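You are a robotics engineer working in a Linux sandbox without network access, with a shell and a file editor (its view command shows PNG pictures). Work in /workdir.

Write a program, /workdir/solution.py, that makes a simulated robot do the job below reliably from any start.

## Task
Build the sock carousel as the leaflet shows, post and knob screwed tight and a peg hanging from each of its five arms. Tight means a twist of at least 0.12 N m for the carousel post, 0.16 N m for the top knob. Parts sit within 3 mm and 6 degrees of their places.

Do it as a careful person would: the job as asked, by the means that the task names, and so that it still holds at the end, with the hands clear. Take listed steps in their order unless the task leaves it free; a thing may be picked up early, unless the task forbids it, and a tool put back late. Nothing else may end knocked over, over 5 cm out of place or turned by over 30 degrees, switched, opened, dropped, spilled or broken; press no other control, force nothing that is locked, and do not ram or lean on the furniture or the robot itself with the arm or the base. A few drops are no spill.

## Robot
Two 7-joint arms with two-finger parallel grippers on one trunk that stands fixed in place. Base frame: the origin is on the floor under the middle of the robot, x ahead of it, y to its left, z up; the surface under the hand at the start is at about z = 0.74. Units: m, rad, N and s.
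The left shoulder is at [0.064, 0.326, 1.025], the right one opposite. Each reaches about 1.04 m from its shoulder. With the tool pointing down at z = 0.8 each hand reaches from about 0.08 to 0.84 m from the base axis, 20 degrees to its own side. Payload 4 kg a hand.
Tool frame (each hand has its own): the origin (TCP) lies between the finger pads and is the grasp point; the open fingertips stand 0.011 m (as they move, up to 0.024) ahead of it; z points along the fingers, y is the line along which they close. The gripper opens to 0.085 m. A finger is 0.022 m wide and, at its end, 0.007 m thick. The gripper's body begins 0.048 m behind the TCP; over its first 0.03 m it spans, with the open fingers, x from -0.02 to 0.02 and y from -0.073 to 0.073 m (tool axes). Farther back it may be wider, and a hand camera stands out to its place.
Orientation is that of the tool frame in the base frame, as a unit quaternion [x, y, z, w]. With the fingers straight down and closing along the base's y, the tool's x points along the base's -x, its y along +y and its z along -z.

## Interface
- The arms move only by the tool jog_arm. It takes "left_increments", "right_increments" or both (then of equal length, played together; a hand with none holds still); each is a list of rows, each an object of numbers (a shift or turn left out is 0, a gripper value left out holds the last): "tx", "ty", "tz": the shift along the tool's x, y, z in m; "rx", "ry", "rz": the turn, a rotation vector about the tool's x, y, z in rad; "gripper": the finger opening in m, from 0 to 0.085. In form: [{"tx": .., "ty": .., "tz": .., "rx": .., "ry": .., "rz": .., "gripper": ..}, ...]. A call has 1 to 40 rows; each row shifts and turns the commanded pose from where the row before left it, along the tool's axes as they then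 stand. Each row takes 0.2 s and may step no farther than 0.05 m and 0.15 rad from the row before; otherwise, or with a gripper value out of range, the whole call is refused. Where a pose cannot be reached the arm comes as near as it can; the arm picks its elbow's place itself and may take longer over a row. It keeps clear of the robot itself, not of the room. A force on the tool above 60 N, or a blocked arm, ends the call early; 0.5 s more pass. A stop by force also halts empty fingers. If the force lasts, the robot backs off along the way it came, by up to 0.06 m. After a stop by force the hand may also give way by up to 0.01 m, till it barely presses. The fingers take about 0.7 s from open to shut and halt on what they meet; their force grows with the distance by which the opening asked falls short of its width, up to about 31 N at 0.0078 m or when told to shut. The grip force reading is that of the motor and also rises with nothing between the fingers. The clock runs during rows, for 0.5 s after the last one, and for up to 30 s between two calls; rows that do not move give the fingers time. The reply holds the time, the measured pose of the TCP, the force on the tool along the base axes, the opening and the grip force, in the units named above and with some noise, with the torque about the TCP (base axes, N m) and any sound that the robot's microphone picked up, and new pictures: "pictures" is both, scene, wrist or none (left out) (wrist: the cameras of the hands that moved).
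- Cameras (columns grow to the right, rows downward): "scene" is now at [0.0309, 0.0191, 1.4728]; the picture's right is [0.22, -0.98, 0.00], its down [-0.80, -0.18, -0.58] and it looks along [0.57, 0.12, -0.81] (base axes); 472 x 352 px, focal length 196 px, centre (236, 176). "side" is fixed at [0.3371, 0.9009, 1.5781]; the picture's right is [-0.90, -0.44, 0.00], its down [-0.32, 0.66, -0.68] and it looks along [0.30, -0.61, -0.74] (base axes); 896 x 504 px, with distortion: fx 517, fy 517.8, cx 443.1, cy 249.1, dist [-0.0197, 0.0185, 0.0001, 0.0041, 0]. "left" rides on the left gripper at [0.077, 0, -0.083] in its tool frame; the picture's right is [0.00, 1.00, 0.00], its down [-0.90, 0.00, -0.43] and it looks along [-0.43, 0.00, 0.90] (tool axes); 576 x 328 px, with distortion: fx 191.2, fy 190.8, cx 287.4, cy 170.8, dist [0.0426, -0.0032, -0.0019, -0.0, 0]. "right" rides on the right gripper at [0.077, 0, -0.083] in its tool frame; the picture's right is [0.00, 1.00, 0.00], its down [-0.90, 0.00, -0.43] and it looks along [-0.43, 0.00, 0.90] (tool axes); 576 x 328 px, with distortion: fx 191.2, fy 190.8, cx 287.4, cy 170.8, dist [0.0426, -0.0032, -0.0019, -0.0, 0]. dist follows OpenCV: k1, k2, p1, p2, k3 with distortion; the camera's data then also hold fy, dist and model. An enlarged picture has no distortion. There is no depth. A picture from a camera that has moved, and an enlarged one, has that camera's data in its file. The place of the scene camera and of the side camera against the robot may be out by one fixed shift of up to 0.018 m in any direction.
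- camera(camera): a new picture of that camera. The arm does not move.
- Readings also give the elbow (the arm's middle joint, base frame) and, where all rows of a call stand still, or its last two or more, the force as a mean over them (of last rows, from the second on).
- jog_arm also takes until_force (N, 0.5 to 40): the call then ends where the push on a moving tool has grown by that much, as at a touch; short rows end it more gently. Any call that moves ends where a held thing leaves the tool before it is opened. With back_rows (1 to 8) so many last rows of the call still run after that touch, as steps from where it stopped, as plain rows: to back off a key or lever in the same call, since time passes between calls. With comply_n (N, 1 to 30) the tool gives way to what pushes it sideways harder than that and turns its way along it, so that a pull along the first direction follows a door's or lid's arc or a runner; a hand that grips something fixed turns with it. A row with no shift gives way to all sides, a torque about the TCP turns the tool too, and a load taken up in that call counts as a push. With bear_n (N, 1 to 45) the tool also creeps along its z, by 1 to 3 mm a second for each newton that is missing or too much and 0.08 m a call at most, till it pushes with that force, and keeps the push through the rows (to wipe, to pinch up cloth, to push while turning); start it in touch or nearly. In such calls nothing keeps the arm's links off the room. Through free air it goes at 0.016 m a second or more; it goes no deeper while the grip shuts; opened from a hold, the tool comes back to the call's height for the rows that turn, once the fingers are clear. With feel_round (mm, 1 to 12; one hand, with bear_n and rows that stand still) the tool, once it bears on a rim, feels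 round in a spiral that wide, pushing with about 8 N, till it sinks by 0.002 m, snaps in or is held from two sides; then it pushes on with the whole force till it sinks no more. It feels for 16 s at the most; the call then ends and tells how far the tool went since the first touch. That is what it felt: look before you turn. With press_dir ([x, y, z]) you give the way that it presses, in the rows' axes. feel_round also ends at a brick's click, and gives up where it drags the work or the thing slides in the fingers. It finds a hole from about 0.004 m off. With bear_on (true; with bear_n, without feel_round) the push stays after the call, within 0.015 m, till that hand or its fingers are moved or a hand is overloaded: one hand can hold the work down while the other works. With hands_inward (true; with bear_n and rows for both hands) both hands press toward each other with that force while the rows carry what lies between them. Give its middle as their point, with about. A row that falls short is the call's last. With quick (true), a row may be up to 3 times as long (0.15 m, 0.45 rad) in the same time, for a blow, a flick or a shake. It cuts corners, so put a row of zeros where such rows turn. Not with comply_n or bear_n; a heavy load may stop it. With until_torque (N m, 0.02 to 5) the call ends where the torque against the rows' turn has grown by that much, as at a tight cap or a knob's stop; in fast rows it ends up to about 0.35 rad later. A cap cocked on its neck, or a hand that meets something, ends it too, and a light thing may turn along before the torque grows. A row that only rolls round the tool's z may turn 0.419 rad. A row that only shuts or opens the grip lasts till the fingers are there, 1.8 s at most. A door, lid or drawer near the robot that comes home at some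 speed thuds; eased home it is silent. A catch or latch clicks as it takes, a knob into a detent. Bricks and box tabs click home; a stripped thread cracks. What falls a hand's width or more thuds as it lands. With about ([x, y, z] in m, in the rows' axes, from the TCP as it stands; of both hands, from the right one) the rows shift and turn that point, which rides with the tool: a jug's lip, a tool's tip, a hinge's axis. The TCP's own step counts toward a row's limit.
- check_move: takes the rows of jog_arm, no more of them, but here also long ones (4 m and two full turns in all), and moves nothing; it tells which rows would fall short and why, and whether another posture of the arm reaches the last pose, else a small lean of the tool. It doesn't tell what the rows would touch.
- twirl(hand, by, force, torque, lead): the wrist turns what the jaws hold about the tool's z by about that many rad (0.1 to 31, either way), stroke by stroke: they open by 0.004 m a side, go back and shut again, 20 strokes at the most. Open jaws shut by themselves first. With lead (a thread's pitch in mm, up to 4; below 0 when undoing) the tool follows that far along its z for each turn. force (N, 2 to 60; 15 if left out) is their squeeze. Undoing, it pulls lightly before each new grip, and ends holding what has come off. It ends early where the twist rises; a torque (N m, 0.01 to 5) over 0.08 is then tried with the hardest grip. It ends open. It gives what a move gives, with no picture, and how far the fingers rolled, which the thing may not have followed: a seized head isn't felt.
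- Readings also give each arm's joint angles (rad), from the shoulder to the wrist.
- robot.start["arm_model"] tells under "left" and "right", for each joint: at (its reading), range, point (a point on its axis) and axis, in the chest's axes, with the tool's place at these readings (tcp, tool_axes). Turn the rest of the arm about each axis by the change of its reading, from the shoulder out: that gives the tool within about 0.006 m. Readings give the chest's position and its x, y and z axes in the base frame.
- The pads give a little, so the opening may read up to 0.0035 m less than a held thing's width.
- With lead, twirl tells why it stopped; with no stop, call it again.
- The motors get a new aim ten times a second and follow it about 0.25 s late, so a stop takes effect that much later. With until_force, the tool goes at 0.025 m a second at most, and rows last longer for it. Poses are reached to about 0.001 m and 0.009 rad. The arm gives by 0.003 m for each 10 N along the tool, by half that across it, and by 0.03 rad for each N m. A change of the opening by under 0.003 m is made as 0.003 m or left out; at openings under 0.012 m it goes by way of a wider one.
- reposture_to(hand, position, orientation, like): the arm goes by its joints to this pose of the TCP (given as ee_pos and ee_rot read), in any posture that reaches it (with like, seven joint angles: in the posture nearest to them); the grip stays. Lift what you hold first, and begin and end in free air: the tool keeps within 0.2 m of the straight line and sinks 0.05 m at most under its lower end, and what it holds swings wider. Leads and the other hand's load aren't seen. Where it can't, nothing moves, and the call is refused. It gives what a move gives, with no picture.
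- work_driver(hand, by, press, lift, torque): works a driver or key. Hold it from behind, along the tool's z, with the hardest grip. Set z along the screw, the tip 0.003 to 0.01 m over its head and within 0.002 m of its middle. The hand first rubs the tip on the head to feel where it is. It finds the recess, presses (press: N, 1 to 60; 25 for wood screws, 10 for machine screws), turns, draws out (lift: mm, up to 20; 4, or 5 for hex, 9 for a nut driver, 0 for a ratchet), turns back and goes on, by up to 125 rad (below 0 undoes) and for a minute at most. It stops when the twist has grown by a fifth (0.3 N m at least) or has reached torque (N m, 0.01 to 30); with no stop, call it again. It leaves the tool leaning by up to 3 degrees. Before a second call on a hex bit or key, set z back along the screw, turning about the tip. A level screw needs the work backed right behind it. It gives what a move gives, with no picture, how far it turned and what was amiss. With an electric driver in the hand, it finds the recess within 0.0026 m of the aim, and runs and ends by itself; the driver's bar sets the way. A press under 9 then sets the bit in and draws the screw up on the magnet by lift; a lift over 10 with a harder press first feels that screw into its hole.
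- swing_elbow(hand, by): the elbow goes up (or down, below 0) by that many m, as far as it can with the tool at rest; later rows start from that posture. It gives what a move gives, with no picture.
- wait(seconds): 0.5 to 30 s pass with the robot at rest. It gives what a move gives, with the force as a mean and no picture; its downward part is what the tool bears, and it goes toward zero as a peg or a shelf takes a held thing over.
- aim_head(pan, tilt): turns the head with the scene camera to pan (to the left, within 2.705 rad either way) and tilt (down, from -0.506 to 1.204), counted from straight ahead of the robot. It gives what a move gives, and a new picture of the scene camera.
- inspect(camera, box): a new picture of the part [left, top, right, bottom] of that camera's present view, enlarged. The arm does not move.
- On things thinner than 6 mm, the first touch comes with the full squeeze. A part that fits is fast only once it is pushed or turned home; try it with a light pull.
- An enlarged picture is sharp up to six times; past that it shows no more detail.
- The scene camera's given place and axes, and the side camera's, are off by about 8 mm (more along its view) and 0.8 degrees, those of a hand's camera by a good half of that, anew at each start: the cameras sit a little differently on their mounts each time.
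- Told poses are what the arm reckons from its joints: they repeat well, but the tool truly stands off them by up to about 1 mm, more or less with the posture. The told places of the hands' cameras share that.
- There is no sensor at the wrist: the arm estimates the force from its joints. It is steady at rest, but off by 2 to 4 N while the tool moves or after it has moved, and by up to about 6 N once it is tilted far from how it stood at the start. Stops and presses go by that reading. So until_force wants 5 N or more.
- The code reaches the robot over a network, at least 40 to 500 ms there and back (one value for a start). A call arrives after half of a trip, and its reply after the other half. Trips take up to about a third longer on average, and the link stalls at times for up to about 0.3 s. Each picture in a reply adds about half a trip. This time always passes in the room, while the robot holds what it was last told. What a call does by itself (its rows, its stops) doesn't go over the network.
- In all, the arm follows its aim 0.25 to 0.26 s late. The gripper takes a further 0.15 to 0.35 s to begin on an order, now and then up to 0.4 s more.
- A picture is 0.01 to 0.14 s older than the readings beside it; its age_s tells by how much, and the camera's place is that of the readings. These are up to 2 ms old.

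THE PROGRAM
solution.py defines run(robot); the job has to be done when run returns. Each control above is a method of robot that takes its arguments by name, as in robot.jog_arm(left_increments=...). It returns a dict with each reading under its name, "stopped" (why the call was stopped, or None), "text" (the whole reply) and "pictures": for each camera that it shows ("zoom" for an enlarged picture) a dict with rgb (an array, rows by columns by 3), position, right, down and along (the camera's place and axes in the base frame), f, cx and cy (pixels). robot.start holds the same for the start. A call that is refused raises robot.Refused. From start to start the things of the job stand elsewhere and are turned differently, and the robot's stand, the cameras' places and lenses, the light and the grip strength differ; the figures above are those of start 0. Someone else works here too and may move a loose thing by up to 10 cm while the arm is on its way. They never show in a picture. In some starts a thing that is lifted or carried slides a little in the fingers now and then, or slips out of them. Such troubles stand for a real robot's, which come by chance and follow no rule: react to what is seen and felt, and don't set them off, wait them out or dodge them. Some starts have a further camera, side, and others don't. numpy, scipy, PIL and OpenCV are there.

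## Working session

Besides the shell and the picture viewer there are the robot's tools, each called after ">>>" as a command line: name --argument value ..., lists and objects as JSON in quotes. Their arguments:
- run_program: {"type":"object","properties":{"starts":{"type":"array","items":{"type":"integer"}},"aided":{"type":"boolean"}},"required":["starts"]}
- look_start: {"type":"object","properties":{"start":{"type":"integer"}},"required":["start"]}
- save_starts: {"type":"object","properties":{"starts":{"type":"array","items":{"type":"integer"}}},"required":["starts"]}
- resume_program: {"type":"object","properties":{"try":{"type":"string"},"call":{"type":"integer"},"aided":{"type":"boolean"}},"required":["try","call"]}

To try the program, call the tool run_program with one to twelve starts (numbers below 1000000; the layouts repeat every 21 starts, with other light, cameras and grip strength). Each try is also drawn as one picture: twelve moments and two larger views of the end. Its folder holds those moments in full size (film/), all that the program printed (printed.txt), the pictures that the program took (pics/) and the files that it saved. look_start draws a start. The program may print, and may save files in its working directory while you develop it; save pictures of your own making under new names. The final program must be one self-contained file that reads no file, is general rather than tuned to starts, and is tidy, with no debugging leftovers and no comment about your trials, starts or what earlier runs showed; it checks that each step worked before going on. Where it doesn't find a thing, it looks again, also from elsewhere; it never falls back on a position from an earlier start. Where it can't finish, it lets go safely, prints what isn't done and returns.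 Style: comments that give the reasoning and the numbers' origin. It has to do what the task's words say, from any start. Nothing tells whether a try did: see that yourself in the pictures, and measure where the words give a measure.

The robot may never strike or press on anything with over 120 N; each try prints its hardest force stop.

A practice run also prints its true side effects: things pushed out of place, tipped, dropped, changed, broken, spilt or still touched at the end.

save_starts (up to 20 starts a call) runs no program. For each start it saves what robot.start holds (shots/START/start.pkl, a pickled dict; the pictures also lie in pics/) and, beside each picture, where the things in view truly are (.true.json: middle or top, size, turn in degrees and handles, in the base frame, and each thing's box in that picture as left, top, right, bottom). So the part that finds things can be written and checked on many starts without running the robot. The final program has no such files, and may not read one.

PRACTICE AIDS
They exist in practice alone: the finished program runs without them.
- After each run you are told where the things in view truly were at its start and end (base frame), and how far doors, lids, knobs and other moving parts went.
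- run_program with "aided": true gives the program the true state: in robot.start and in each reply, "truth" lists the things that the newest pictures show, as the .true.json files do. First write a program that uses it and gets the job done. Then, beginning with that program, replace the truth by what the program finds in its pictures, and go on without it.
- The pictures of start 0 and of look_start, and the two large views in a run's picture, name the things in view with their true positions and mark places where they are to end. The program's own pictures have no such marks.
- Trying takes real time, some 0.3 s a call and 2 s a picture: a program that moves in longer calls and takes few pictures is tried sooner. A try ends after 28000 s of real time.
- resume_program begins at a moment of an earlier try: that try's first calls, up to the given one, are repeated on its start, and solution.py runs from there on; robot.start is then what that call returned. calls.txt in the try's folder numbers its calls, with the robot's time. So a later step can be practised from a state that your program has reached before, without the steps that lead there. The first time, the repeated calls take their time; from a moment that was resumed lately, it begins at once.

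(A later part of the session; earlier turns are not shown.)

```bash
cd /workdir && cat src/30_vision.py
```

```text
# ---------------------------------------------------------------- seeing
# Things are first found by matching their silhouettes in a plan view, then measured by sliding the
# edges of their models onto the edges in the picture.

CELL = 2 * MM  # pixel size of the plan view
PLAN_HEIGHT = TABLE + 0.012  # about the middle of a lying part
PLAN_CORNER, PLAN_SIZE = np.array([0.2, -0.66]), (430, 700)  # the table within the robot's reach


def ramp(value, zero, one):
    return np.clip((value - zero) / (one - zero), 0, 1).astype(np.float32)


def disc_kernel(radius):
    return cv2.getStructuringElement(cv2.MORPH_ELLIPSE, (2 * radius + 1, 2 * radius + 1))


def grown(mask, pixels):
    return cv2.dilate(mask, disc_kernel(pixels))


def sample(image, uv):
    return cv2.remap(image, uv.astype(np.float32), None, cv2.INTER_LINEAR, borderMode=cv2.BORDER_REPLICATE)


def edge_field(image, full):
    """Edge strength (1 from a gradient of `full` on) as a vector at twice the edge's angle.

    Doubling the angle makes dark-to-light and light-to-dark edges alike, and the product of two
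    such fields rewards parallel edges while clutter cancels out.
    """
    g = np.atleast_3d(cv2.Scharr(image, cv2.CV_32F, 1, 0) + 1j * cv2.Scharr(image, cv2.CV_32F, 0, 1)) / 32
    doubled = (g * g).mean(axis=2)
    strength = np.sqrt(np.abs(doubled)) + 1e-9
    doubled *= np.minimum(strength / full, 1) / strength ** 2
    return np.dstack([doubled.real, doubled.imag]).astype(np.float32)


class Camera:
    """A pinhole camera; size is rows by columns."""

    def __init__(self, pose, f, centre, size):
        self.pose, self.f, self.centre, self.size = pose, f, np.array(centre, float), size

    def project(self, points):
        local = self.pose.inv()(points)
        return self.f * local[..., :2] / np.maximum(local[..., 2:], 1e-3) + self.centre

    def on_plane(self, uv, z):
        ray = np.concatenate([(uv - self.centre) / self.f, np.ones_like(uv[..., :1])], axis=-1) @ self.pose.R.T
        return self.pose.p + ray * (z - self.pose.p[2]) / np.minimum(ray[..., 2:], -1e-3)

    def pixel(self, point):
        """The size of a pixel at that point."""
        return max(self.pose.inv()(point)[2], 0.02) / self.f

    def shows(self, uv, border=3):
        return ((uv >= border) & (uv < np.array(self.size[::-1]) - border)).all(axis=-1)

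    def cropped(self, low, high):
        return Camera(self.pose, self.f, self.centre - low, tuple(np.subtract(high, low)[::-1]))

    def silhouette(self, solids, holes, pose):
        """What these solids cover in the picture. With holes None, their bores count as covered too."""
        def filled(*outlines):
            image = np.zeros(np.multiply(self.size, 2), np.uint8)
            for points in outlines:
                uv = np.clip(2 * self.project(pose(points)) + 0.5, -1e5, 1e5)
                cv2.fillConvexPoly(image, cv2.convexHull(np.round(uv * 8).astype(np.int32)), 1, shift=3)
            return image

        bored = [s for s in solids if holes is not None and getattr(s, "bore", 0)]
        image = filled(*[s.hull for s in solids if s not in bored])
        for s in bored:
            through = [filled(circle_marks(centre, s.bore)[0]) for centre, _ in s.rims]
            image |= filled(s.hull) & ~(through[0] & through[1])
        if holes:
            eye = pose.inv()(self.pose.p)
            image &= ~filled(*[points for points, facing in holes if (eye - points[0]) @ facing > 0])
        return cv2.resize(image.astype(np.float32), self.size[::-1], interpolation=cv2.INTER_AREA)


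class View:
    """An enlarged, and so undistorted, picture of a hand's camera."""

    def __init__(self, picture, hand):
        self.hand, self.f, self.centre = hand, picture["f"], (picture["cx"], picture["cy"])
        # The picture's axes are given more finely than the tool's quaternion.
        self.tool = Pose(hand.pose.p, picture_pose(picture).R @ hand.mount.R.T)
        self.front = gripper_shapes(round(hand.opening / MM))[0]
        self.held = [hand.held] if hand.load else []
        # In logarithms a colour cast or a change of exposure is a mere offset.
        self.log = cv2.GaussianBlur(np.log(picture["rgb"].astype(np.float32) + 15), (0, 0), 0.7)

    @property
    def camera(self):
        return Camera(self.tool @ self.hand.lens, self.f, self.centre, self.log.shape[:2])

    def edges(self, shape, pose, hiders=()):
        """The model's edge points and directions (in its own frame) that this picture can show."""
        camera = self.camera
        P, T = shape.contours(pose.inv()(camera.pose.p))
        seen = camera.shows(camera.project(pose(P)))
        for other, where in [(self.front, self.tool)] + [(t.shape, t.pose) for t in hiders]:
            if seen.any():
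                margin = 0.3 * MM if other is self.front else -0.3 * MM
                seen[seen] = ~other.hides((where.inv() @ pose)(P[seen]), where.inv()(camera.pose.p), margin)
        return P[seen], T[seen]

    def hidden(self, thing, behind):
        """Whether a good part of a thing lies behind another."""
        back = behind.pose.inv()
        return behind.shape.hides(back(thing.skin), back(self.camera.pose.p), 0).mean() > 0.3

    def seek_edges(self, P, T, reach):
        """For world points on model edges: pixels, edge normals, pixels to the picture's edge, its strength."""
        camera = self.camera
        uv = camera.project(P)
        along = unit(camera.project(P + 1e-4 * T) - uv)
        normal = along[:, ::-1] * [1, -1]
        t = np.arange(-reach - 2, reach + 2.01, 0.5)
        profile = np.mean([sample(self.log, (uv + k * along)[:, None] + t[:, None] * normal[:, None])
                           for k in (-2, -1, 0, 1, 2)], axis=0)
        g = np.linalg.norm(ndimage.gaussian_filter1d(profile, 1.4, axis=1, order=1), axis=2) * 2
        peak = (g[:, 1:-1] >= g[:, 2:]) & (g[:, 1:-1] >= g[:, :-2]) & (np.abs(t[1:-1]) <= reach)
        # A near edge is preferred to a strong one.
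        merit = peak * np.sqrt(g[:, 1:-1]) * np.exp(-0.5 * (t[1:-1] / (0.6 * reach)) ** 2)
        i, k = np.arange(len(uv)), merit.argmax(axis=1) + 1
        a, b, c = g[i, k - 1], g[i, k], g[i, k + 1]
        offset = t[k] + 0.5 * np.clip(0.5 * (a - c) / np.minimum(a - 2 * b + c, -1e-9), -0.5, 0.5)
        return uv, normal, offset, ramp(b, 0.012, 0.04) * peak.any(axis=1)


def picture_pose(picture):
    axes = np.column_stack([picture["right"], picture["down"], picture["along"]])
    return Pose(picture["position"], Rotation.from_matrix(axes).as_matrix())


Fit = namedtuple("Fit", "pose support count")


def fit(views, shape, pose, spread, axes=np.eye(3), reach=3 * MM, hiders=()):
    """Moves a model until its edges lie on those of the pictures.

    spread is how far it may be off: shifts in mm and turns in degrees, along and about `axes`.
    support is the share of its edge points that ended on an edge, count their number.
    """
    sigma = np.maximum(np.r_[np.multiply(spread[:3], MM), np.radians(spread[3:])], 1e-6)
    guess, x, support = pose, np.zeros(6), np.zeros(0)
    for step, share in enumerate((1, 0.7, 0.45, 0.3, 0.15, 0, 0)):
        if step in (0, 3):
            edges = [view.edges(shape, pose, hiders) for view in views]
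        rows, misses, weights, scales, near = [], [], [], [], []
        for view, (P, T) in zip(views, edges):
            if len(P) < 5:
                continue
            camera, P, pivot = view.camera, pose(P), pose(shape.middle)
            pixel = camera.pixel(P.mean(axis=0))
            pixels = max(share * reach / pixel, 2.5)
            uv, normal, offset, strength = view.seek_edges(P, T @ pose.R.T, pixels)
            moves = [a + 0 * P for a in axes.T] + [np.cross(a, P - pivot) for a in axes.T]
            rows.append(np.column_stack([((camera.project(P + 1e-5 * m) - uv) * normal).sum(axis=1) / 1e-5
                                         for m in moves]) * pixel)
            misses.append(offset * pixel)
            weights.append(strength)
            scales.append(np.full(len(P), max(pixels / 3.5, 0.7) * pixel))
            near.append(strength * (np.abs(offset) < max(1.2, 0.35 * MM / pixel)))
        if not rows:
            return Fit(guess, 0.0, 0)
        J, miss, weight, scale, support = map(np.concatenate, (rows, misses, weights, scales, near))
        dx = np.zeros(6)
        for _ in range(6):
            # Neighbouring points err together, so each counts as if it were four times as uncertain.
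            w = weight / (1 + ((miss - J @ dx) / scale) ** 2) ** 2 / (4 * np.maximum(scale, 0.15 * MM)) ** 2
            dx = np.linalg.solve(J.T @ (J * w[:, None]) + np.diag(sigma ** -2), J.T @ (w * miss) - x / sigma ** 2)
        x += dx
        pose = guess.turned(turn(axes @ x[3:]), guess(shape.middle)).shifted(axes @ x[:3])
    return Fit(pose, float(support.mean()), len(support))


def search(view, shape, pose, spread, axes=np.eye(3), hiders=()):
    """Like fit, for a model that may be far off: tries poses in ever narrower clouds first."""
    camera, random = view.camera, np.random.default_rng(0)
    P, T = view.edges(shape, pose, hiders)
    if len(P) < 12:
        return Fit(pose, 0.0, 0)
    every = max(1, len(P) // 120)
    P, T, pivot = pose(P[::every]), T[::every] @ pose.R.T, pose(shape.middle)
    pixel = camera.pixel(P.mean(axis=0))
    field = edge_field(view.log, 0.04)
    span = np.r_[np.multiply(spread[:3], MM), np.radians(spread[3:])]
    best, tries = np.zeros((1, 6)), 720 if max(spread) < 7 else 3600
    for share, blur in ((1, 1.2 * MM), (0.25, 0.6 * MM), (0.08, 0.3 * MM)):
        x = np.vstack([best, np.repeat(best, tries // len(best), axis=0)
                       + share * span * random.uniform(-1, 1, (tries, 6))])
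        R = turn(x[:, 3:] @ axes.T).transpose(0, 2, 1)
        points = (P - pivot) @ R + pivot + (x[:, :3] @ axes.T)[:, None]
        uv = camera.project(points)
        a, b = np.moveaxis(unit(camera.project(points + 1e-4 * T @ R) - uv), -1, 0)
        seen = sample(cv2.GaussianBlur(field, (0, 0), max(blur / pixel, 0.7)), uv)
        score = ((seen[..., 0] * (b * b - a * a) - seen[..., 1] * 2 * a * b) * camera.shows(uv)).mean(axis=1)
        best = x[np.argsort(-score)[:24]]
    pose = pose.turned(turn(axes @ best[0, 3:]), pivot).shifted(axes @ best[0, :3])
    return fit([view], shape, pose, spread, axes, 1 * MM, hiders)


class Plan:
    """A view redrawn as from straight above, with a map for each colour."""

    def __init__(self, view, hiders=()):
        self.view, eye = view, view.camera
        # The picture's columns run along the base's y and its rows along x.
        above = Pose(eye.pose.p, [[0, 1, 0], [1, 0, 0], [0, 0, -1]])
        self.camera = Camera(above, (above.p[2] - PLAN_HEIGHT) / CELL, (above.p[:2] - PLAN_CORNER)[::-1] / CELL,
                             PLAN_SIZE)
        grid = np.dstack(np.meshgrid(np.arange(PLAN_SIZE[1]), np.arange(PLAN_SIZE[0]))).astype(float)
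        uv = eye.project(self.camera.on_plane(grid, PLAN_HEIGHT))
        self.pixel = eye.pixel(eye.on_plane(np.array(eye.size[::-1]) / 2, PLAN_HEIGHT))
        self.log = sample(cv2.GaussianBlur(view.log, (0, 0), max(0.3 * CELL / self.pixel, 0.3)), uv)
        self.seen = eye.shows(uv, 1) * (1 - sample(grown(eye.silhouette(view.front.solids, None, view.tool), 4), uv))
        self.seen = self.seen.astype(np.float32)
        for thing in hiders:
            self.hide(thing)

        # Against the grey table, which fills most of any picture, log(R/G) is about 0.55 for the orange
        # plastic, 0.23 for the wood and -0.8 for the teal; log(B/G) is -0.55, -0.37 and 0.
        table = np.median(self.log[self.seen > 0.5], axis=0) if self.seen.max() > 0.5 else np.zeros(3)
        tint = self.log - table.astype(np.float32)
        red, blue, self.light = tint[..., 0] - tint[..., 1], tint[..., 2] - tint[..., 1], tint.mean(axis=2)
        self.grey = ramp(np.hypot(red, blue), 0.2, 0.12)
        orange = ramp(red + 0.5 * blue, 0.09, 0.17)
        teal = ramp(red, -0.16, -0.3)
        # The hub's sockets are teal too, but far darker than its top.
        teal *= ramp(self.light - grown(np.where(teal > 0.5, self.light, -9), 6), -0.7, -0.4)
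        # White is what stands out from the bare table around it.
        bare = self.grey * self.seen * (self.light > -0.55) + np.float32(1e-6)
        filled = cv2.blur(self.light * bare, (31, 31)) / cv2.blur(bare, (31, 31))
        filled = np.where(bare > 0.5, self.light, filled)
        level = cv2.medianBlur(np.uint8(np.clip(filled * 100 + 128, 0, 255)), 31) / np.float32(100) - 1.28
        white = ramp(self.light - level, 0.06, 0.22) * self.grey
        # Bare metal is as grey as the table but for a highlight, which may lie off its middle.
        self.maps = {"orange": orange, "teal": teal, "white": white, "metal": grown(white, 3),
                     "wood": ramp(blue, -0.1, -0.2) * (1 - orange) * ramp(red, 0.02, 0.08),
                     "dark": ramp(self.light, -0.15, -0.35) * self.grey}
        self.covered = grown(np.maximum(np.maximum(orange, teal), white), 1)

    def open_to(self, colour):
        """Where a thing of that colour would show: parts may lie on the wood and hide it."""
        return self.seen * (1 - self.covered) if colour == "wood" else self.seen

    def hide(self, thing):
        self.seen *= 1 - grown(self.camera.silhouette(thing.shape.solids, None, thing.pose), 2)

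    def window(self, thing):
        """A small window round a thing: its top left corner, the silhouette, the coloured part, and a ring outside."""
        uv = self.camera.project(thing.pose(thing.shape.hull))
        low, high = np.floor(uv.min(axis=0)).astype(int) - 9, np.ceil(uv.max(axis=0)).astype(int) + 9
        camera = self.camera.cropped(low, high)
        whole = camera.silhouette(thing.shape.solids, thing.shape.holes, thing.pose)
        if thing.kind is POST:
            return low, whole, camera.silhouette([HIGHLIGHT], (), thing.pose), grown(whole, 8) - grown(whole, 4)
        inside = whole
        if thing.kind is ARM:
            # Only its upper face is brighter than the table: where it overlaps itself, raised.
            inside = np.minimum(whole, camera.silhouette(thing.shape.solids, (), thing.pose.shifted(10 * MM * UP)))
        return low, whole, inside, grown(whole, 3) - grown(whole, 1)

    @staticmethod
    def patch(image, low, size):
        return cv2.warpAffine(image, np.array([[1.0, 0, -low[0]], [0, 1, -low[1]]]), size[::-1])

    def agreement(self, thing):
        """The share of a thing that is in view, how much of that has its colour, and how much around it."""
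        low, whole, inside, around = self.window(thing)
        seen, usable, colour = [self.patch(image, low, whole.shape) for image in (
            self.seen, self.open_to(thing.kind.colour), self.maps[thing.kind.colour])]

        def share(region):
            return (region * usable * colour).sum() / ((region * usable).sum() + 1e-6)

        in_view, coloured = (inside * seen).sum() / inside.sum(), share(inside)
        if thing.kind is ARM:
            # A bright streak is no arm without the ring.
            ring_only = self.camera.cropped(low, low + whole.shape[::-1]).silhouette(ARM.shape.solids[1:2], (), thing.pose)
            coloured = np.sqrt(coloured * share(inside * ring_only))
        return in_view, coloured, share(around)

    def matches(self, kind, rest, low, high, yaws, scorer):
        """For each heading, the best score and place of a silhouette whose middle lies in that box."""
        spot = self.camera.on_plane((low + high) / 2, PLAN_HEIGHT)
        for yaw in yaws:
            thing = Thing.lying(kind, rest, spot, yaw)
            corner, *templates = self.window(thing)
            size = tuple(np.add(templates[0].shape, (high - low)[::-1]))

            def correlate(image, template, corner=corner - (high - low) // 2, size=size):
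                return cv2.matchTemplate(self.patch(image, corner, size), template, cv2.TM_CCORR)

            scores = scorer(correlate, *templates)
            shift = (np.array(np.unravel_index(scores.argmax(), scores.shape)) - ((high - low) // 2)[::-1]) * CELL
            # What stands higher than the plan's plane moves less than its image there.
            shift *= (self.camera.pose.p[2] - thing.middle[2]) / (self.camera.pose.p[2] - PLAN_HEIGHT)
            yield scores.max(), Thing.lying(kind, rest, spot[:2] + shift, yaw)

    def best_match(self, *arguments):
        return max(self.matches(*arguments), key=lambda match: match[0])

    def rematch(self, thing, yaws, scorer):
        """A silhouette changes with its place in the picture, so a match from a wide box is made again."""
        middle = self.camera.project(thing.middle).astype(int)
        return self.best_match(thing.kind, thing.rest, middle - 12, middle + 12, yaws, scorer)

    def find_coloured(self, colour, choices):
        """Explains the patches of one colour one after the other; yields the plausible readings of each."""
        left = self.maps[colour] * self.open_to(colour)
        vote = (2 * self.maps[colour] - 1) * self.open_to(colour)

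        def scorer(correlate, whole, inside, around):
            return correlate(vote, inside) - 0.5 * correlate(left, around)

        areas = [self.window(Thing.lying(kind, rest, self.camera.pose.p, 0))[1].sum() for kind, rest in choices]
        patches = grown(np.uint8(left > 0.5), 7 if colour == "wood" else 2)
        count, labels, boxes, _ = cv2.connectedComponentsWithStats(patches)
        for label in range(1, count):
            low, high = boxes[label, :2], boxes[label, :2] + boxes[label, 2:4]
            # A patch far larger than the things themselves is the wooden floor.
            while 0.45 * min(areas) < left[labels == label].sum() < 6 * max(areas):
                readings = [self.best_match(kind, rest, low, high, kind.headings(rest), scorer) for kind, rest in choices]
                best, thing = max(readings, key=lambda match: match[0])
                if best < 0.2 * min(areas):
                    break
                yield [t for gain, t in readings if gain > 0.6 * best and np.linalg.norm(t.middle - thing.middle) < 0.03]
                spent = grown(self.camera.silhouette(thing.shape.solids, thing.shape.holes, thing.pose), 1)
                left *= 1 - spent
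                vote -= spent * np.maximum(vote, 0)

    def extent(self):
        rows, columns = np.nonzero(self.seen > 0.5)
        return np.array([columns.min(), rows.min()]), np.array([columns.max(), rows.max()])

    def find_grey(self, kind, rest, count):
        """The likeliest places of a thing without a colour of its own, by its outline and its brightness."""
        field = edge_field(self.log, 0.05) * (1 - grown(1 - self.seen * self.grey, 2))[..., None]
        vote = self.maps[kind.colour] * self.seen

        def scorer(correlate, whole, inside, around):
            outline = edge_field(cv2.GaussianBlur(whole, (0, 0), 0.7), 0.4)
            return (correlate(field, outline) / np.abs(outline).sum()
                    + correlate(vote, inside / inside.sum() - around / around.sum()))

        yaws, found = kind.headings(rest), []
        matches = sorted(zip(self.matches(kind, rest, *self.extent(), yaws, scorer), yaws), key=lambda m: -m[0][0])
        for (score, thing), yaw in matches:
            if len(found) < count and score > 0.6 and all(
                    np.linalg.norm(thing.pose.p - other.pose.p) > 0.04 for other in found):
                found.append(self.rematch(thing, yaw + np.radians([-2, 0, 2]), scorer)[1])
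        return found

    def find_leaflet(self):
        """The leaflet's lower hem: a long strip that is brighter than the table before and beside it."""
        def slopes(image):
            return np.dstack([cv2.Scharr(image, cv2.CV_32F, dx, 1 - dx) / 32 for dx in (0, 1)])

        field = np.clip(slopes(self.light), -0.15, 0.15) * (1 - grown(1 - self.seen, 2))[..., None]

        def scorer(correlate, whole, inside, around):
            rim = slopes(cv2.GaussianBlur(whole, (0, 0), 1.5))
            # The strip's top edge is no edge of the leaflet.
            rim[..., 0] = np.maximum(rim[..., 0], 0)
            return correlate(field, rim)

        # It is set up to face the robot.
        yaws = np.radians(np.arange(-45, 46, 3))
        score, hem = self.rematch(self.best_match(HEM, "upright", *self.extent(), yaws, scorer)[1], yaws, scorer)
        return Thing(LEAFLET, hem.pose, "upright", score)


def fit_lens(mount, sightings, guess):
    """The camera's place on the tool, from where one point was seen (camera frame) at several tool poses.

    Also gives that point, and by how much each sighting misses it across the line of sight.
    """
    # The mount is off by some millimetres and half a degree; the point's height over the table is known.
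    sigma = np.array([6 * MM] * 3 + [0.006] * 3 + [30 * MM, 30 * MM, 0.7 * MM])

    def solution(x):
        lens, point = mount @ Pose(x[:3], turn(x[3:6])), guess + x[6:]
        errors = np.array([least_turn(seen, UP) @ ((tool @ lens).inv()(point) - seen) for tool, seen in sightings])
        return lens, point, errors

    def residuals(x):
        # Across the line of sight the arm's own error counts most; along it, the error of the apparent size.
        return np.r_[(solution(x * sigma)[2] / [0.3 * MM, 0.3 * MM, 2 * MM]).ravel(), x]

    x = least_squares(residuals, np.zeros(9)).x
    lens, point, errors = solution(least_squares(residuals, x, loss="cauchy", f_scale=2).x * sigma)
    return lens, point, np.linalg.norm(errors[:, :2], axis=1)
```

```bash
cd /workdir && cat src/40_world.py src/50_arms.py
```

```text
# ---------------------------------------------------------------- what is where

FIXTURES = (RACK, HOLDER, RAILS)
SPINNING = (HUB, ARM, PEG)
COLOURS = ("wood", "teal", "orange", "white", "metal")
USUAL_RESTS = {POST: ["lying"], PEG: ["lying", "on edge"], ARM: ["upright", "on rails"]}


class World:
    """The leaflet's stand, the loose things on the table, and the carousel as far as it is built."""

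    def __init__(self):
        self.stand, self.loose, self.built = [], [], []
        self.tumbled = set()  # kinds of which one was dropped, and may now lie any way up

    def things(self, without=()):
        return [t for t in self.stand + self.loose + self.built if t not in without]

    def obstacles(self, without=()):
        return np.vstack([np.zeros((0, 3))] + [t.skin for t in self.things(without)])

    def lying(self, kind):
        return [t for t in self.loose if t.kind is kind]

    def mounted(self, kind):
        return [t for t in self.built if t.kind is kind]

    def forget(self, thing):
        self.loose = [t for t in self.loose if t is not thing]

    def follow(self, part, seen):
        """Moves the carousel with one of its parts. It stays level, and only the hub and what it bears can spin."""
        axis, spin = self.built[0].pose.p, about_z(heading((seen.R @ part.pose.R.T)[:, 0]) * (part.kind in SPINNING))
        shift = (seen(part.shape.middle) - part.pose.turned(spin, axis)(part.shape.middle)) * [1, 1, 0]
        for thing in self.built:
            thing.pose = (thing.pose.turned(spin, axis) if thing.kind in SPINNING else thing.pose).shifted(shift)

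    def find_leaflet(self, views):
        """The leaflet is the one tall obstacle, and its print must not be taken for parts."""
        found = []
        for view in views:
            hem = Plan(view).find_leaflet()
            seen = fit([view], hem.shape, hem.pose, (10, 10, 1, 0.1, 0.5, 4), reach=8 * MM)
            found.append((hem.score * seen.support, seen.pose))
        score, pose = max(found, key=lambda f: f[0])
        if score > 7:
            # It stands like a tent, so there is a second panel behind the ridge.
            self.stand = [Thing(LEAFLET, pose), Thing(LEAFLET, pose.turned(about_z(np.pi), pose([0, 0, 0.34])))]

    def find_foot(self, views):
        found = [self.measure(view, plan, thing) for view in views for plan in [Plan(view, self.stand)]
                 for thing in plan.find_grey(FOOT, "upright", 1)]
        foot = max((t for t in found if t.score > 0.25), key=lambda t: t.score, default=None)
        return foot and Thing.lying(FOOT, "upright", foot.middle, 0)

    def measure(self, view, plan, thing):
        """Fits a thing that rests on something, and scores how well the picture bears it out."""
        hiders = [t for t in self.stand + self.built + self.loose
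                  if t.kind is not thing.kind and t.kind.colour in ("dark", "metal", "wood")
                  and np.linalg.norm(t.middle - thing.middle) < 0.25 and not self.same(t, thing)]
        # An arm may lie across another part, at another height and tilt than on the table.
        give = 2.0 if thing.kind is ARM else 0.5
        seen = search(view, thing.shape, thing.pose, (6, 6, give, give, give, 4), hiders=hiders)
        thing = Thing(thing.kind, seen.pose, thing.rest)
        in_view, inside, around = plan.agreement(thing)
        coloured = inside - around
        if thing.kind is POST:
            # An arm covers two thirds of the highlight, so that much counts for nothing; standing, it shows none.
            coloured = ramp(inside - 0.5 * around, 0.55, 0.95) if thing.rest == "lying" else ramp(seen.support, 0.3, 0.55)
        thing.score = float(in_view * coloured * (0.5 + 0.5 * seen.support))
        # Two things cannot be in one place, nor can one float; of two equal sightings the closer one counts.
        gap = min([t.distance(thing.skin).min() for t in hiders], default=1.0)
        if gap < -4 * MM or thing.rest == "on rails" and gap > 4 * MM:
            thing.score *= 0.8
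        thing.score -= 0.05 * plan.pixel / MM
        return thing

    @staticmethod
    def same(one, other):
        """Whether two sightings must be of one and the same thing."""
        if one.kind is other.kind and one.kind not in (ARM, PEG):
            return True
        # One picture tells little of a thing's height, so they are compared at the same one.
        level = (one.middle - other.middle)[2] * UP
        shared = (one.distance(other.skin + level) < 4 * MM).mean() + (other.distance(one.skin - level) < 4 * MM).mean()
        return shared > 0.55 and (one.kind.colour == other.kind.colour or {one.kind, other.kind} == {ARM, POST})

    def note(self, thing):
        rivals = [t for t in self.loose if self.same(t, thing)]
        if thing.score > 0.3 and all(thing.score > t.score for t in rivals):
            self.loose = [t for t in self.loose if t not in rivals] + [thing]

    def rests(self, kind):
        if kind in self.tumbled:
            return [rest for rest in kind.rests if rest != "in the rack"]
        return USUAL_RESTS.get(kind, ["upright"])

    def recheck(self, view, plan):
        """Follows the known things in a new picture, and forgets those that have plainly gone."""
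        for thing in list(self.loose):
            in_view, coloured, _ = plan.agreement(thing)
            if in_view < 0.6 or thing.rest == "in the rack" or any(view.hidden(thing, t) for t in self.lying(RACK)):
                continue
            again = self.measure(view, plan, thing)
            if again.score > 0.6 * thing.score:
                thing.pose, thing.score = again.pose, again.score
            elif coloured < 0.2 and thing.kind is not POST:
                self.loose.remove(thing)
            else:
                # Any fair sighting may now take its place.
                thing.score = 0.3

    def observe(self, view, colours=COLOURS, recheck=True):
        """Brings the loose things up to date with one picture."""
        plan = Plan(view, self.stand + self.built + view.held)
        if plan.seen.sum() < 500:
            return
        if recheck:
            self.recheck(view, plan)
        standing = [t for t in self.lying(POST) if t.rest == "upright" and t.score > 0.3]
        for thing in standing:
            plan.hide(thing)
        settled = [t.kind for t in self.built + standing if t.kind not in (ARM, PEG)]
        for colour in colours:
            kinds = [k for k in FIXTURES + (HUB, DISC, KNOB, PEG, ARM, POST) if k.colour == colour and k not in settled]
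            if colour == "orange":
                self.find_in_rack(view, plan)
            if kinds and colour != "metal":
                for readings in plan.find_coloured(colour, [(k, rest) for k in kinds for rest in self.rests(k)]):
                    self.note(max((self.measure(view, plan, t) for t in readings), key=lambda t: t.score))
            elif kinds:
                for thing in self.lying(ARM) + self.lying(RACK):
                    if thing.score > 0.6:
                        plan.hide(thing)
                for thing in plan.find_grey(POST, "lying", 3):
                    self.note(self.measure(view, plan, thing))

    def take_stock(self, views, colours=COLOURS):
        """Finds everything in the views of a survey: first what hides or resembles other things."""
        if not self.stand:
            self.find_leaflet(views[2::3])
        if not self.built:
            self.built = [foot for foot in [self.find_foot(views)] if foot]
        for some in (colours[:1], colours[1:]):
            for view in views:
                self.observe(view, some, recheck=False)

    def find_in_rack(self, view, plan):
        """A peg in the rack shows little more than its head, so each hole is looked at by itself."""
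        for rack in self.lying(RACK):
            for hole in rack.pose(RACK_HOLES):
                head = Thing(PEG_HEAD, Pose(hole))
                in_view, inside, around = plan.agreement(head)
                if in_view > 0.5 and inside > 0.75:
                    head = self.measure(view, plan, head)
                    self.note(Thing(PEG, head.pose, "in the rack", head.score))
                    plan.hide(Thing(PEG, head.pose))


# ---------------------------------------------------------------- the arms

class Trouble(Exception):
    """A step went wrong; the message says how."""


# The joints' ranges, less a margin, and clear of the stretched shoulder, elbow and wrist (at 0).
JOINTS_LOW = np.array([-2.9, 0.15, -2.9, 0.27, -2.9, 0.3, -2.85])
JOINTS_HIGH = np.array([2.9, 2.0, 2.9, 2.42, 2.9, 1.95, 2.85])
SWIVELS = (0.3, 0.65, 0.0)  # how far the elbow leans outward from upright, in order of preference


def tool_facing(yaw, tilt=0.0, toward=0.0):
    """Fingers down and the camera on the side of `yaw`; then the fingers tilted out toward a heading."""
    return turn(tilt * np.array([np.sin(toward), -np.cos(toward), 0])) @ about_z(yaw) @ OVER


def backed(pose, distance):
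    return pose.shifted(-distance * pose.R[:, 2])


class Chain:
    """The joints of one arm."""

    def __init__(self, model, chest):
        self.points, self.axes = chest(model["point"]), unit(model["axis"]) @ chest.R.T
        self.tool = chest @ Pose(model["tcp"], Rotation.from_matrix(np.transpose(model["tool_axes"])).as_matrix())
        self.readings = np.array(model["at"])
        # With all joints at zero the arm points straight up, and rolls and bends alternate.
        tool, points, axes = self.forward(np.zeros(7))
        self.shoulder, self.straight = np.r_[points[0, :2], points[1, 2]], tool.R
        self.lengths = np.diff([*points[1::2, 2], tool.p[2]])
        self.signs, self.side = np.sign(axes[:, 1] + axes[:, 2]), np.sign(self.shoulder[1])

    def forward(self, joints):
        """The tool's pose, and a point on and the direction of each joint's axis."""
        frame, points, axes = Pose(), [], []
        for point, axis, R in zip(self.points, self.axes, turn((joints - self.readings)[:, None] * self.axes)):
            points.append(frame(point))
            axes.append(frame.R @ axis)
            frame = frame @ Pose(point - R @ point, R)
        return frame @ self.tool, np.array(points), np.array(axes)

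    def postures(self, p, R, swivel):
        """Joint angles for many tool poses at once, and how awkward each is (infinite if out of reach)."""
        upper, fore, last = self.lengths
        wrist = p - last * R[..., 2]
        span = np.linalg.norm(wrist - self.shoulder, axis=-1, keepdims=True)
        line = (wrist - self.shoulder) / span
        up = unit(UP - line[..., 2:] * line)
        along = (span ** 2 + upper ** 2 - fore ** 2) / (2 * span)
        elbow = self.shoulder + along * line + np.sqrt(np.maximum(upper ** 2 - along ** 2, 0)) * (
            np.cos(swivel) * up + np.sin(swivel) * self.side * np.cross(up, line))
        frame, angles = np.eye(3), []
        for link in (elbow - self.shoulder, wrist - elbow, R[..., 2]):
            x, y, z = np.moveaxis((unit(link)[..., None, :] @ frame)[..., 0, :], -1, 0)
            roll, bend = np.arctan2(y, x), np.arccos(np.clip(z, -1, 1))
            angles += [roll, bend]
            frame = frame @ Rotation.from_euler("ZY", np.c_[roll.ravel(), bend.ravel()]).as_matrix().reshape(R.shape)
        left = frame.swapaxes(-1, -2) @ R @ self.straight.T
        joints = np.stack(angles + [np.arctan2(left[..., 1, 0], left[..., 0, 0])], axis=-1) * self.signs
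        margin = np.minimum(joints - JOINTS_LOW, JOINTS_HIGH - joints)
        # The room is only known to be free over the table, and the other arm waits on its own side.
        inside = ((np.maximum(np.abs(elbow[..., 1]), np.abs(wrist[..., 1])) < np.maximum(0.56, np.abs(p[..., 1]) + 0.12))
                  & (np.minimum(self.side * wrist[..., 1], self.side * p[..., 1]) > -0.27))
        cost = 4 * (np.maximum(0.35 - margin, 0) ** 2).sum(axis=-1)
        return joints, np.where(inside & (margin.min(axis=-1) > 0), cost, np.inf)

    def ease(self, p, R):
        """For runs of poses (last axis but one): the cost of the best swivel that keeps them in one sweep, and it."""
        costs = []
        for rank, swivel in enumerate(SWIVELS):
            joints, cost = self.postures(p, R, swivel)
            smooth = np.ptp(joints, axis=-2).max(axis=-1) < 1.2
            costs.append(np.where(smooth, cost.max(axis=-1) + 0.08 * rank, np.inf))
        return np.min(costs, axis=0), np.take(SWIVELS, np.argmin(costs, axis=0))

    def solve(self, *poses):
        """The joints for the first of these poses, such that the others can follow; None if they cannot."""
        p, R = np.array([pose.p for pose in poses]), np.array([pose.R for pose in poses])
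        cost, swivel = self.ease(p, R)
        if np.isinf(cost):
            return None
        joints = self.postures(p, R, swivel)[0][0]
        # The real links are set off sideways by 25 mm in all, which a few damped Newton steps take up.
        for _ in range(5):
            tool, points, axes = self.forward(joints)
            J = np.vstack([np.cross(axes, tool.p - points).T, 0.3 * axes.T])
            miss = np.r_[p[0] - tool.p, 0.3 * Rotation.from_matrix(R[0] @ tool.R.T).as_rotvec()]
            joints = joints + J.T @ np.linalg.solve(J @ J.T + 1e-4 * np.eye(6), miss)
        return joints


class Hand:
    """One arm with its gripper and its camera."""

    def __init__(self, robot, name):
        self.robot, self.name, start = robot, name, robot.start
        self.chain = Chain(start["arm_model"][name], Pose(start["chest position"], np.transpose(start["chest axes"])))
        self.read(start)
        picture = start["pictures"][name]
        self.intrinsics = np.array([[picture["f"], 0, picture["cx"]],
                                    [0, picture.get("fy", picture["f"]), picture["cy"]], [0, 0, 1]])
        self.distortion = np.array(picture.get("dist", np.zeros(5)), float)
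        self.frame_size = np.array(picture["rgb"].shape[1::-1])
        # The camera's place on the tool as told, and as it turns out to be.
        self.mount = self.lens = self.pose.inv() @ picture_pose(picture)
        self.home = Pose([0.44, 0.42 * self.chain.side, 1.12], tool_facing(0))
        # The thing in the fingers with its pose in the tool frame, its width there, and where it could go back to.
        self.load, self.load_width, self.origin = None, 0.0, None

    def read(self, reply):
        self.pose = Pose(reply[f"{self.name}_ee_pos"], Rotation.from_quat(reply[f"{self.name}_ee_rot"]).as_matrix())
        self.joints, self.opening = np.array(reply[f"{self.name}_joint angles"]), reply[f"{self.name}_width"]
        self.force = np.array(reply[f"{self.name}_wrist_force"])
        return reply

    @property
    def held(self):
        """The thing in the fingers, where it is now."""
        return self.load and Thing(self.load.kind, self.pose @ self.load.pose)

    def grips(self, width):
        # The pads give, so the opening may read up to 3.5 mm less than a thing's width.
        return -3.5 * MM < self.opening - width < 2 * MM

    def check_load(self):
        if not self.grips(self.load_width):
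            raise Trouble(f"the {self.load.kind.name} has slipped")

    def play(self, rows, **options):
        for first in range(0, len(rows), 40):
            reply = self.read(self.robot.jog_arm(**{f"{self.name}_increments": rows[first:first + 40]}, **options))
            if reply["stopped"]:
                break
        return reply

    def jog(self, *poses, step=0.02, **options):
        """Goes along straight lines, `step` a row, and then stands still for a row."""
        rows, last = [], self.pose
        for pose in poses:
            distance, angle = last.gap(pose)
            count = int(max(distance / step, angle / 0.1)) + 1
            marks = [last.toward(pose, k / count) for k in range(count + 1)]
            for one, next_one in zip(marks, marks[1:]):
                row = one.inv() @ next_one
                rows.append(dict(zip(("tx", "ty", "tz", "rx", "ry", "rz"),
                                     np.r_[row.p, Rotation.from_matrix(row.R).as_rotvec()].tolist())))
            last = pose
        return self.play(rows + [{"tz": 0.0}], **options)

    def repose(self, pose, joints):
        """Goes by the joints; False if the robot finds no way."""
        try:
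            reply = self.read(self.robot.reposture_to(
                hand=self.name, position=pose.p.tolist(), orientation=Rotation.from_matrix(pose.R).as_quat().tolist(),
                like=joints.tolist()))
        except self.robot.Refused:
            return False
        if self.pose.gap(pose)[0] > 5 * MM:
            raise Trouble(f"the {self.name} arm stopped on its way: {reply['stopped']}")
        return True

    def settle(self, pose):
        """A short move that has to end exactly: by the joints it is good to 0.5 mm, as a jog to 1 mm."""
        if not self.repose(pose, self.joints):
            self.jog(pose)

    def set_fingers(self, opening):
        self.play([{"gripper": float(np.clip(opening, 0, 0.085))}])

    def zoom(self, box):
        return View(self.robot.inspect(camera=self.name, box=[int(b) for b in box])["pictures"]["zoom"], self)

    def photo(self, point, radius):
        """An enlarged picture of what lies round a point; beyond six times it would show no more."""
        local = (self.pose @ self.lens).inv()(point)
        uv = cv2.projectPoints(local[None], np.zeros(3), np.zeros(3), self.intrinsics, self.distortion)[0].ravel()
        half = np.clip(radius * self.intrinsics[0, 0] / max(local[2], 0.02), self.frame_size[1] / 12, 150)
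        uv = np.clip(uv, half, self.frame_size - half)
        return self.zoom(np.round(np.r_[uv - half, uv + half]))
```

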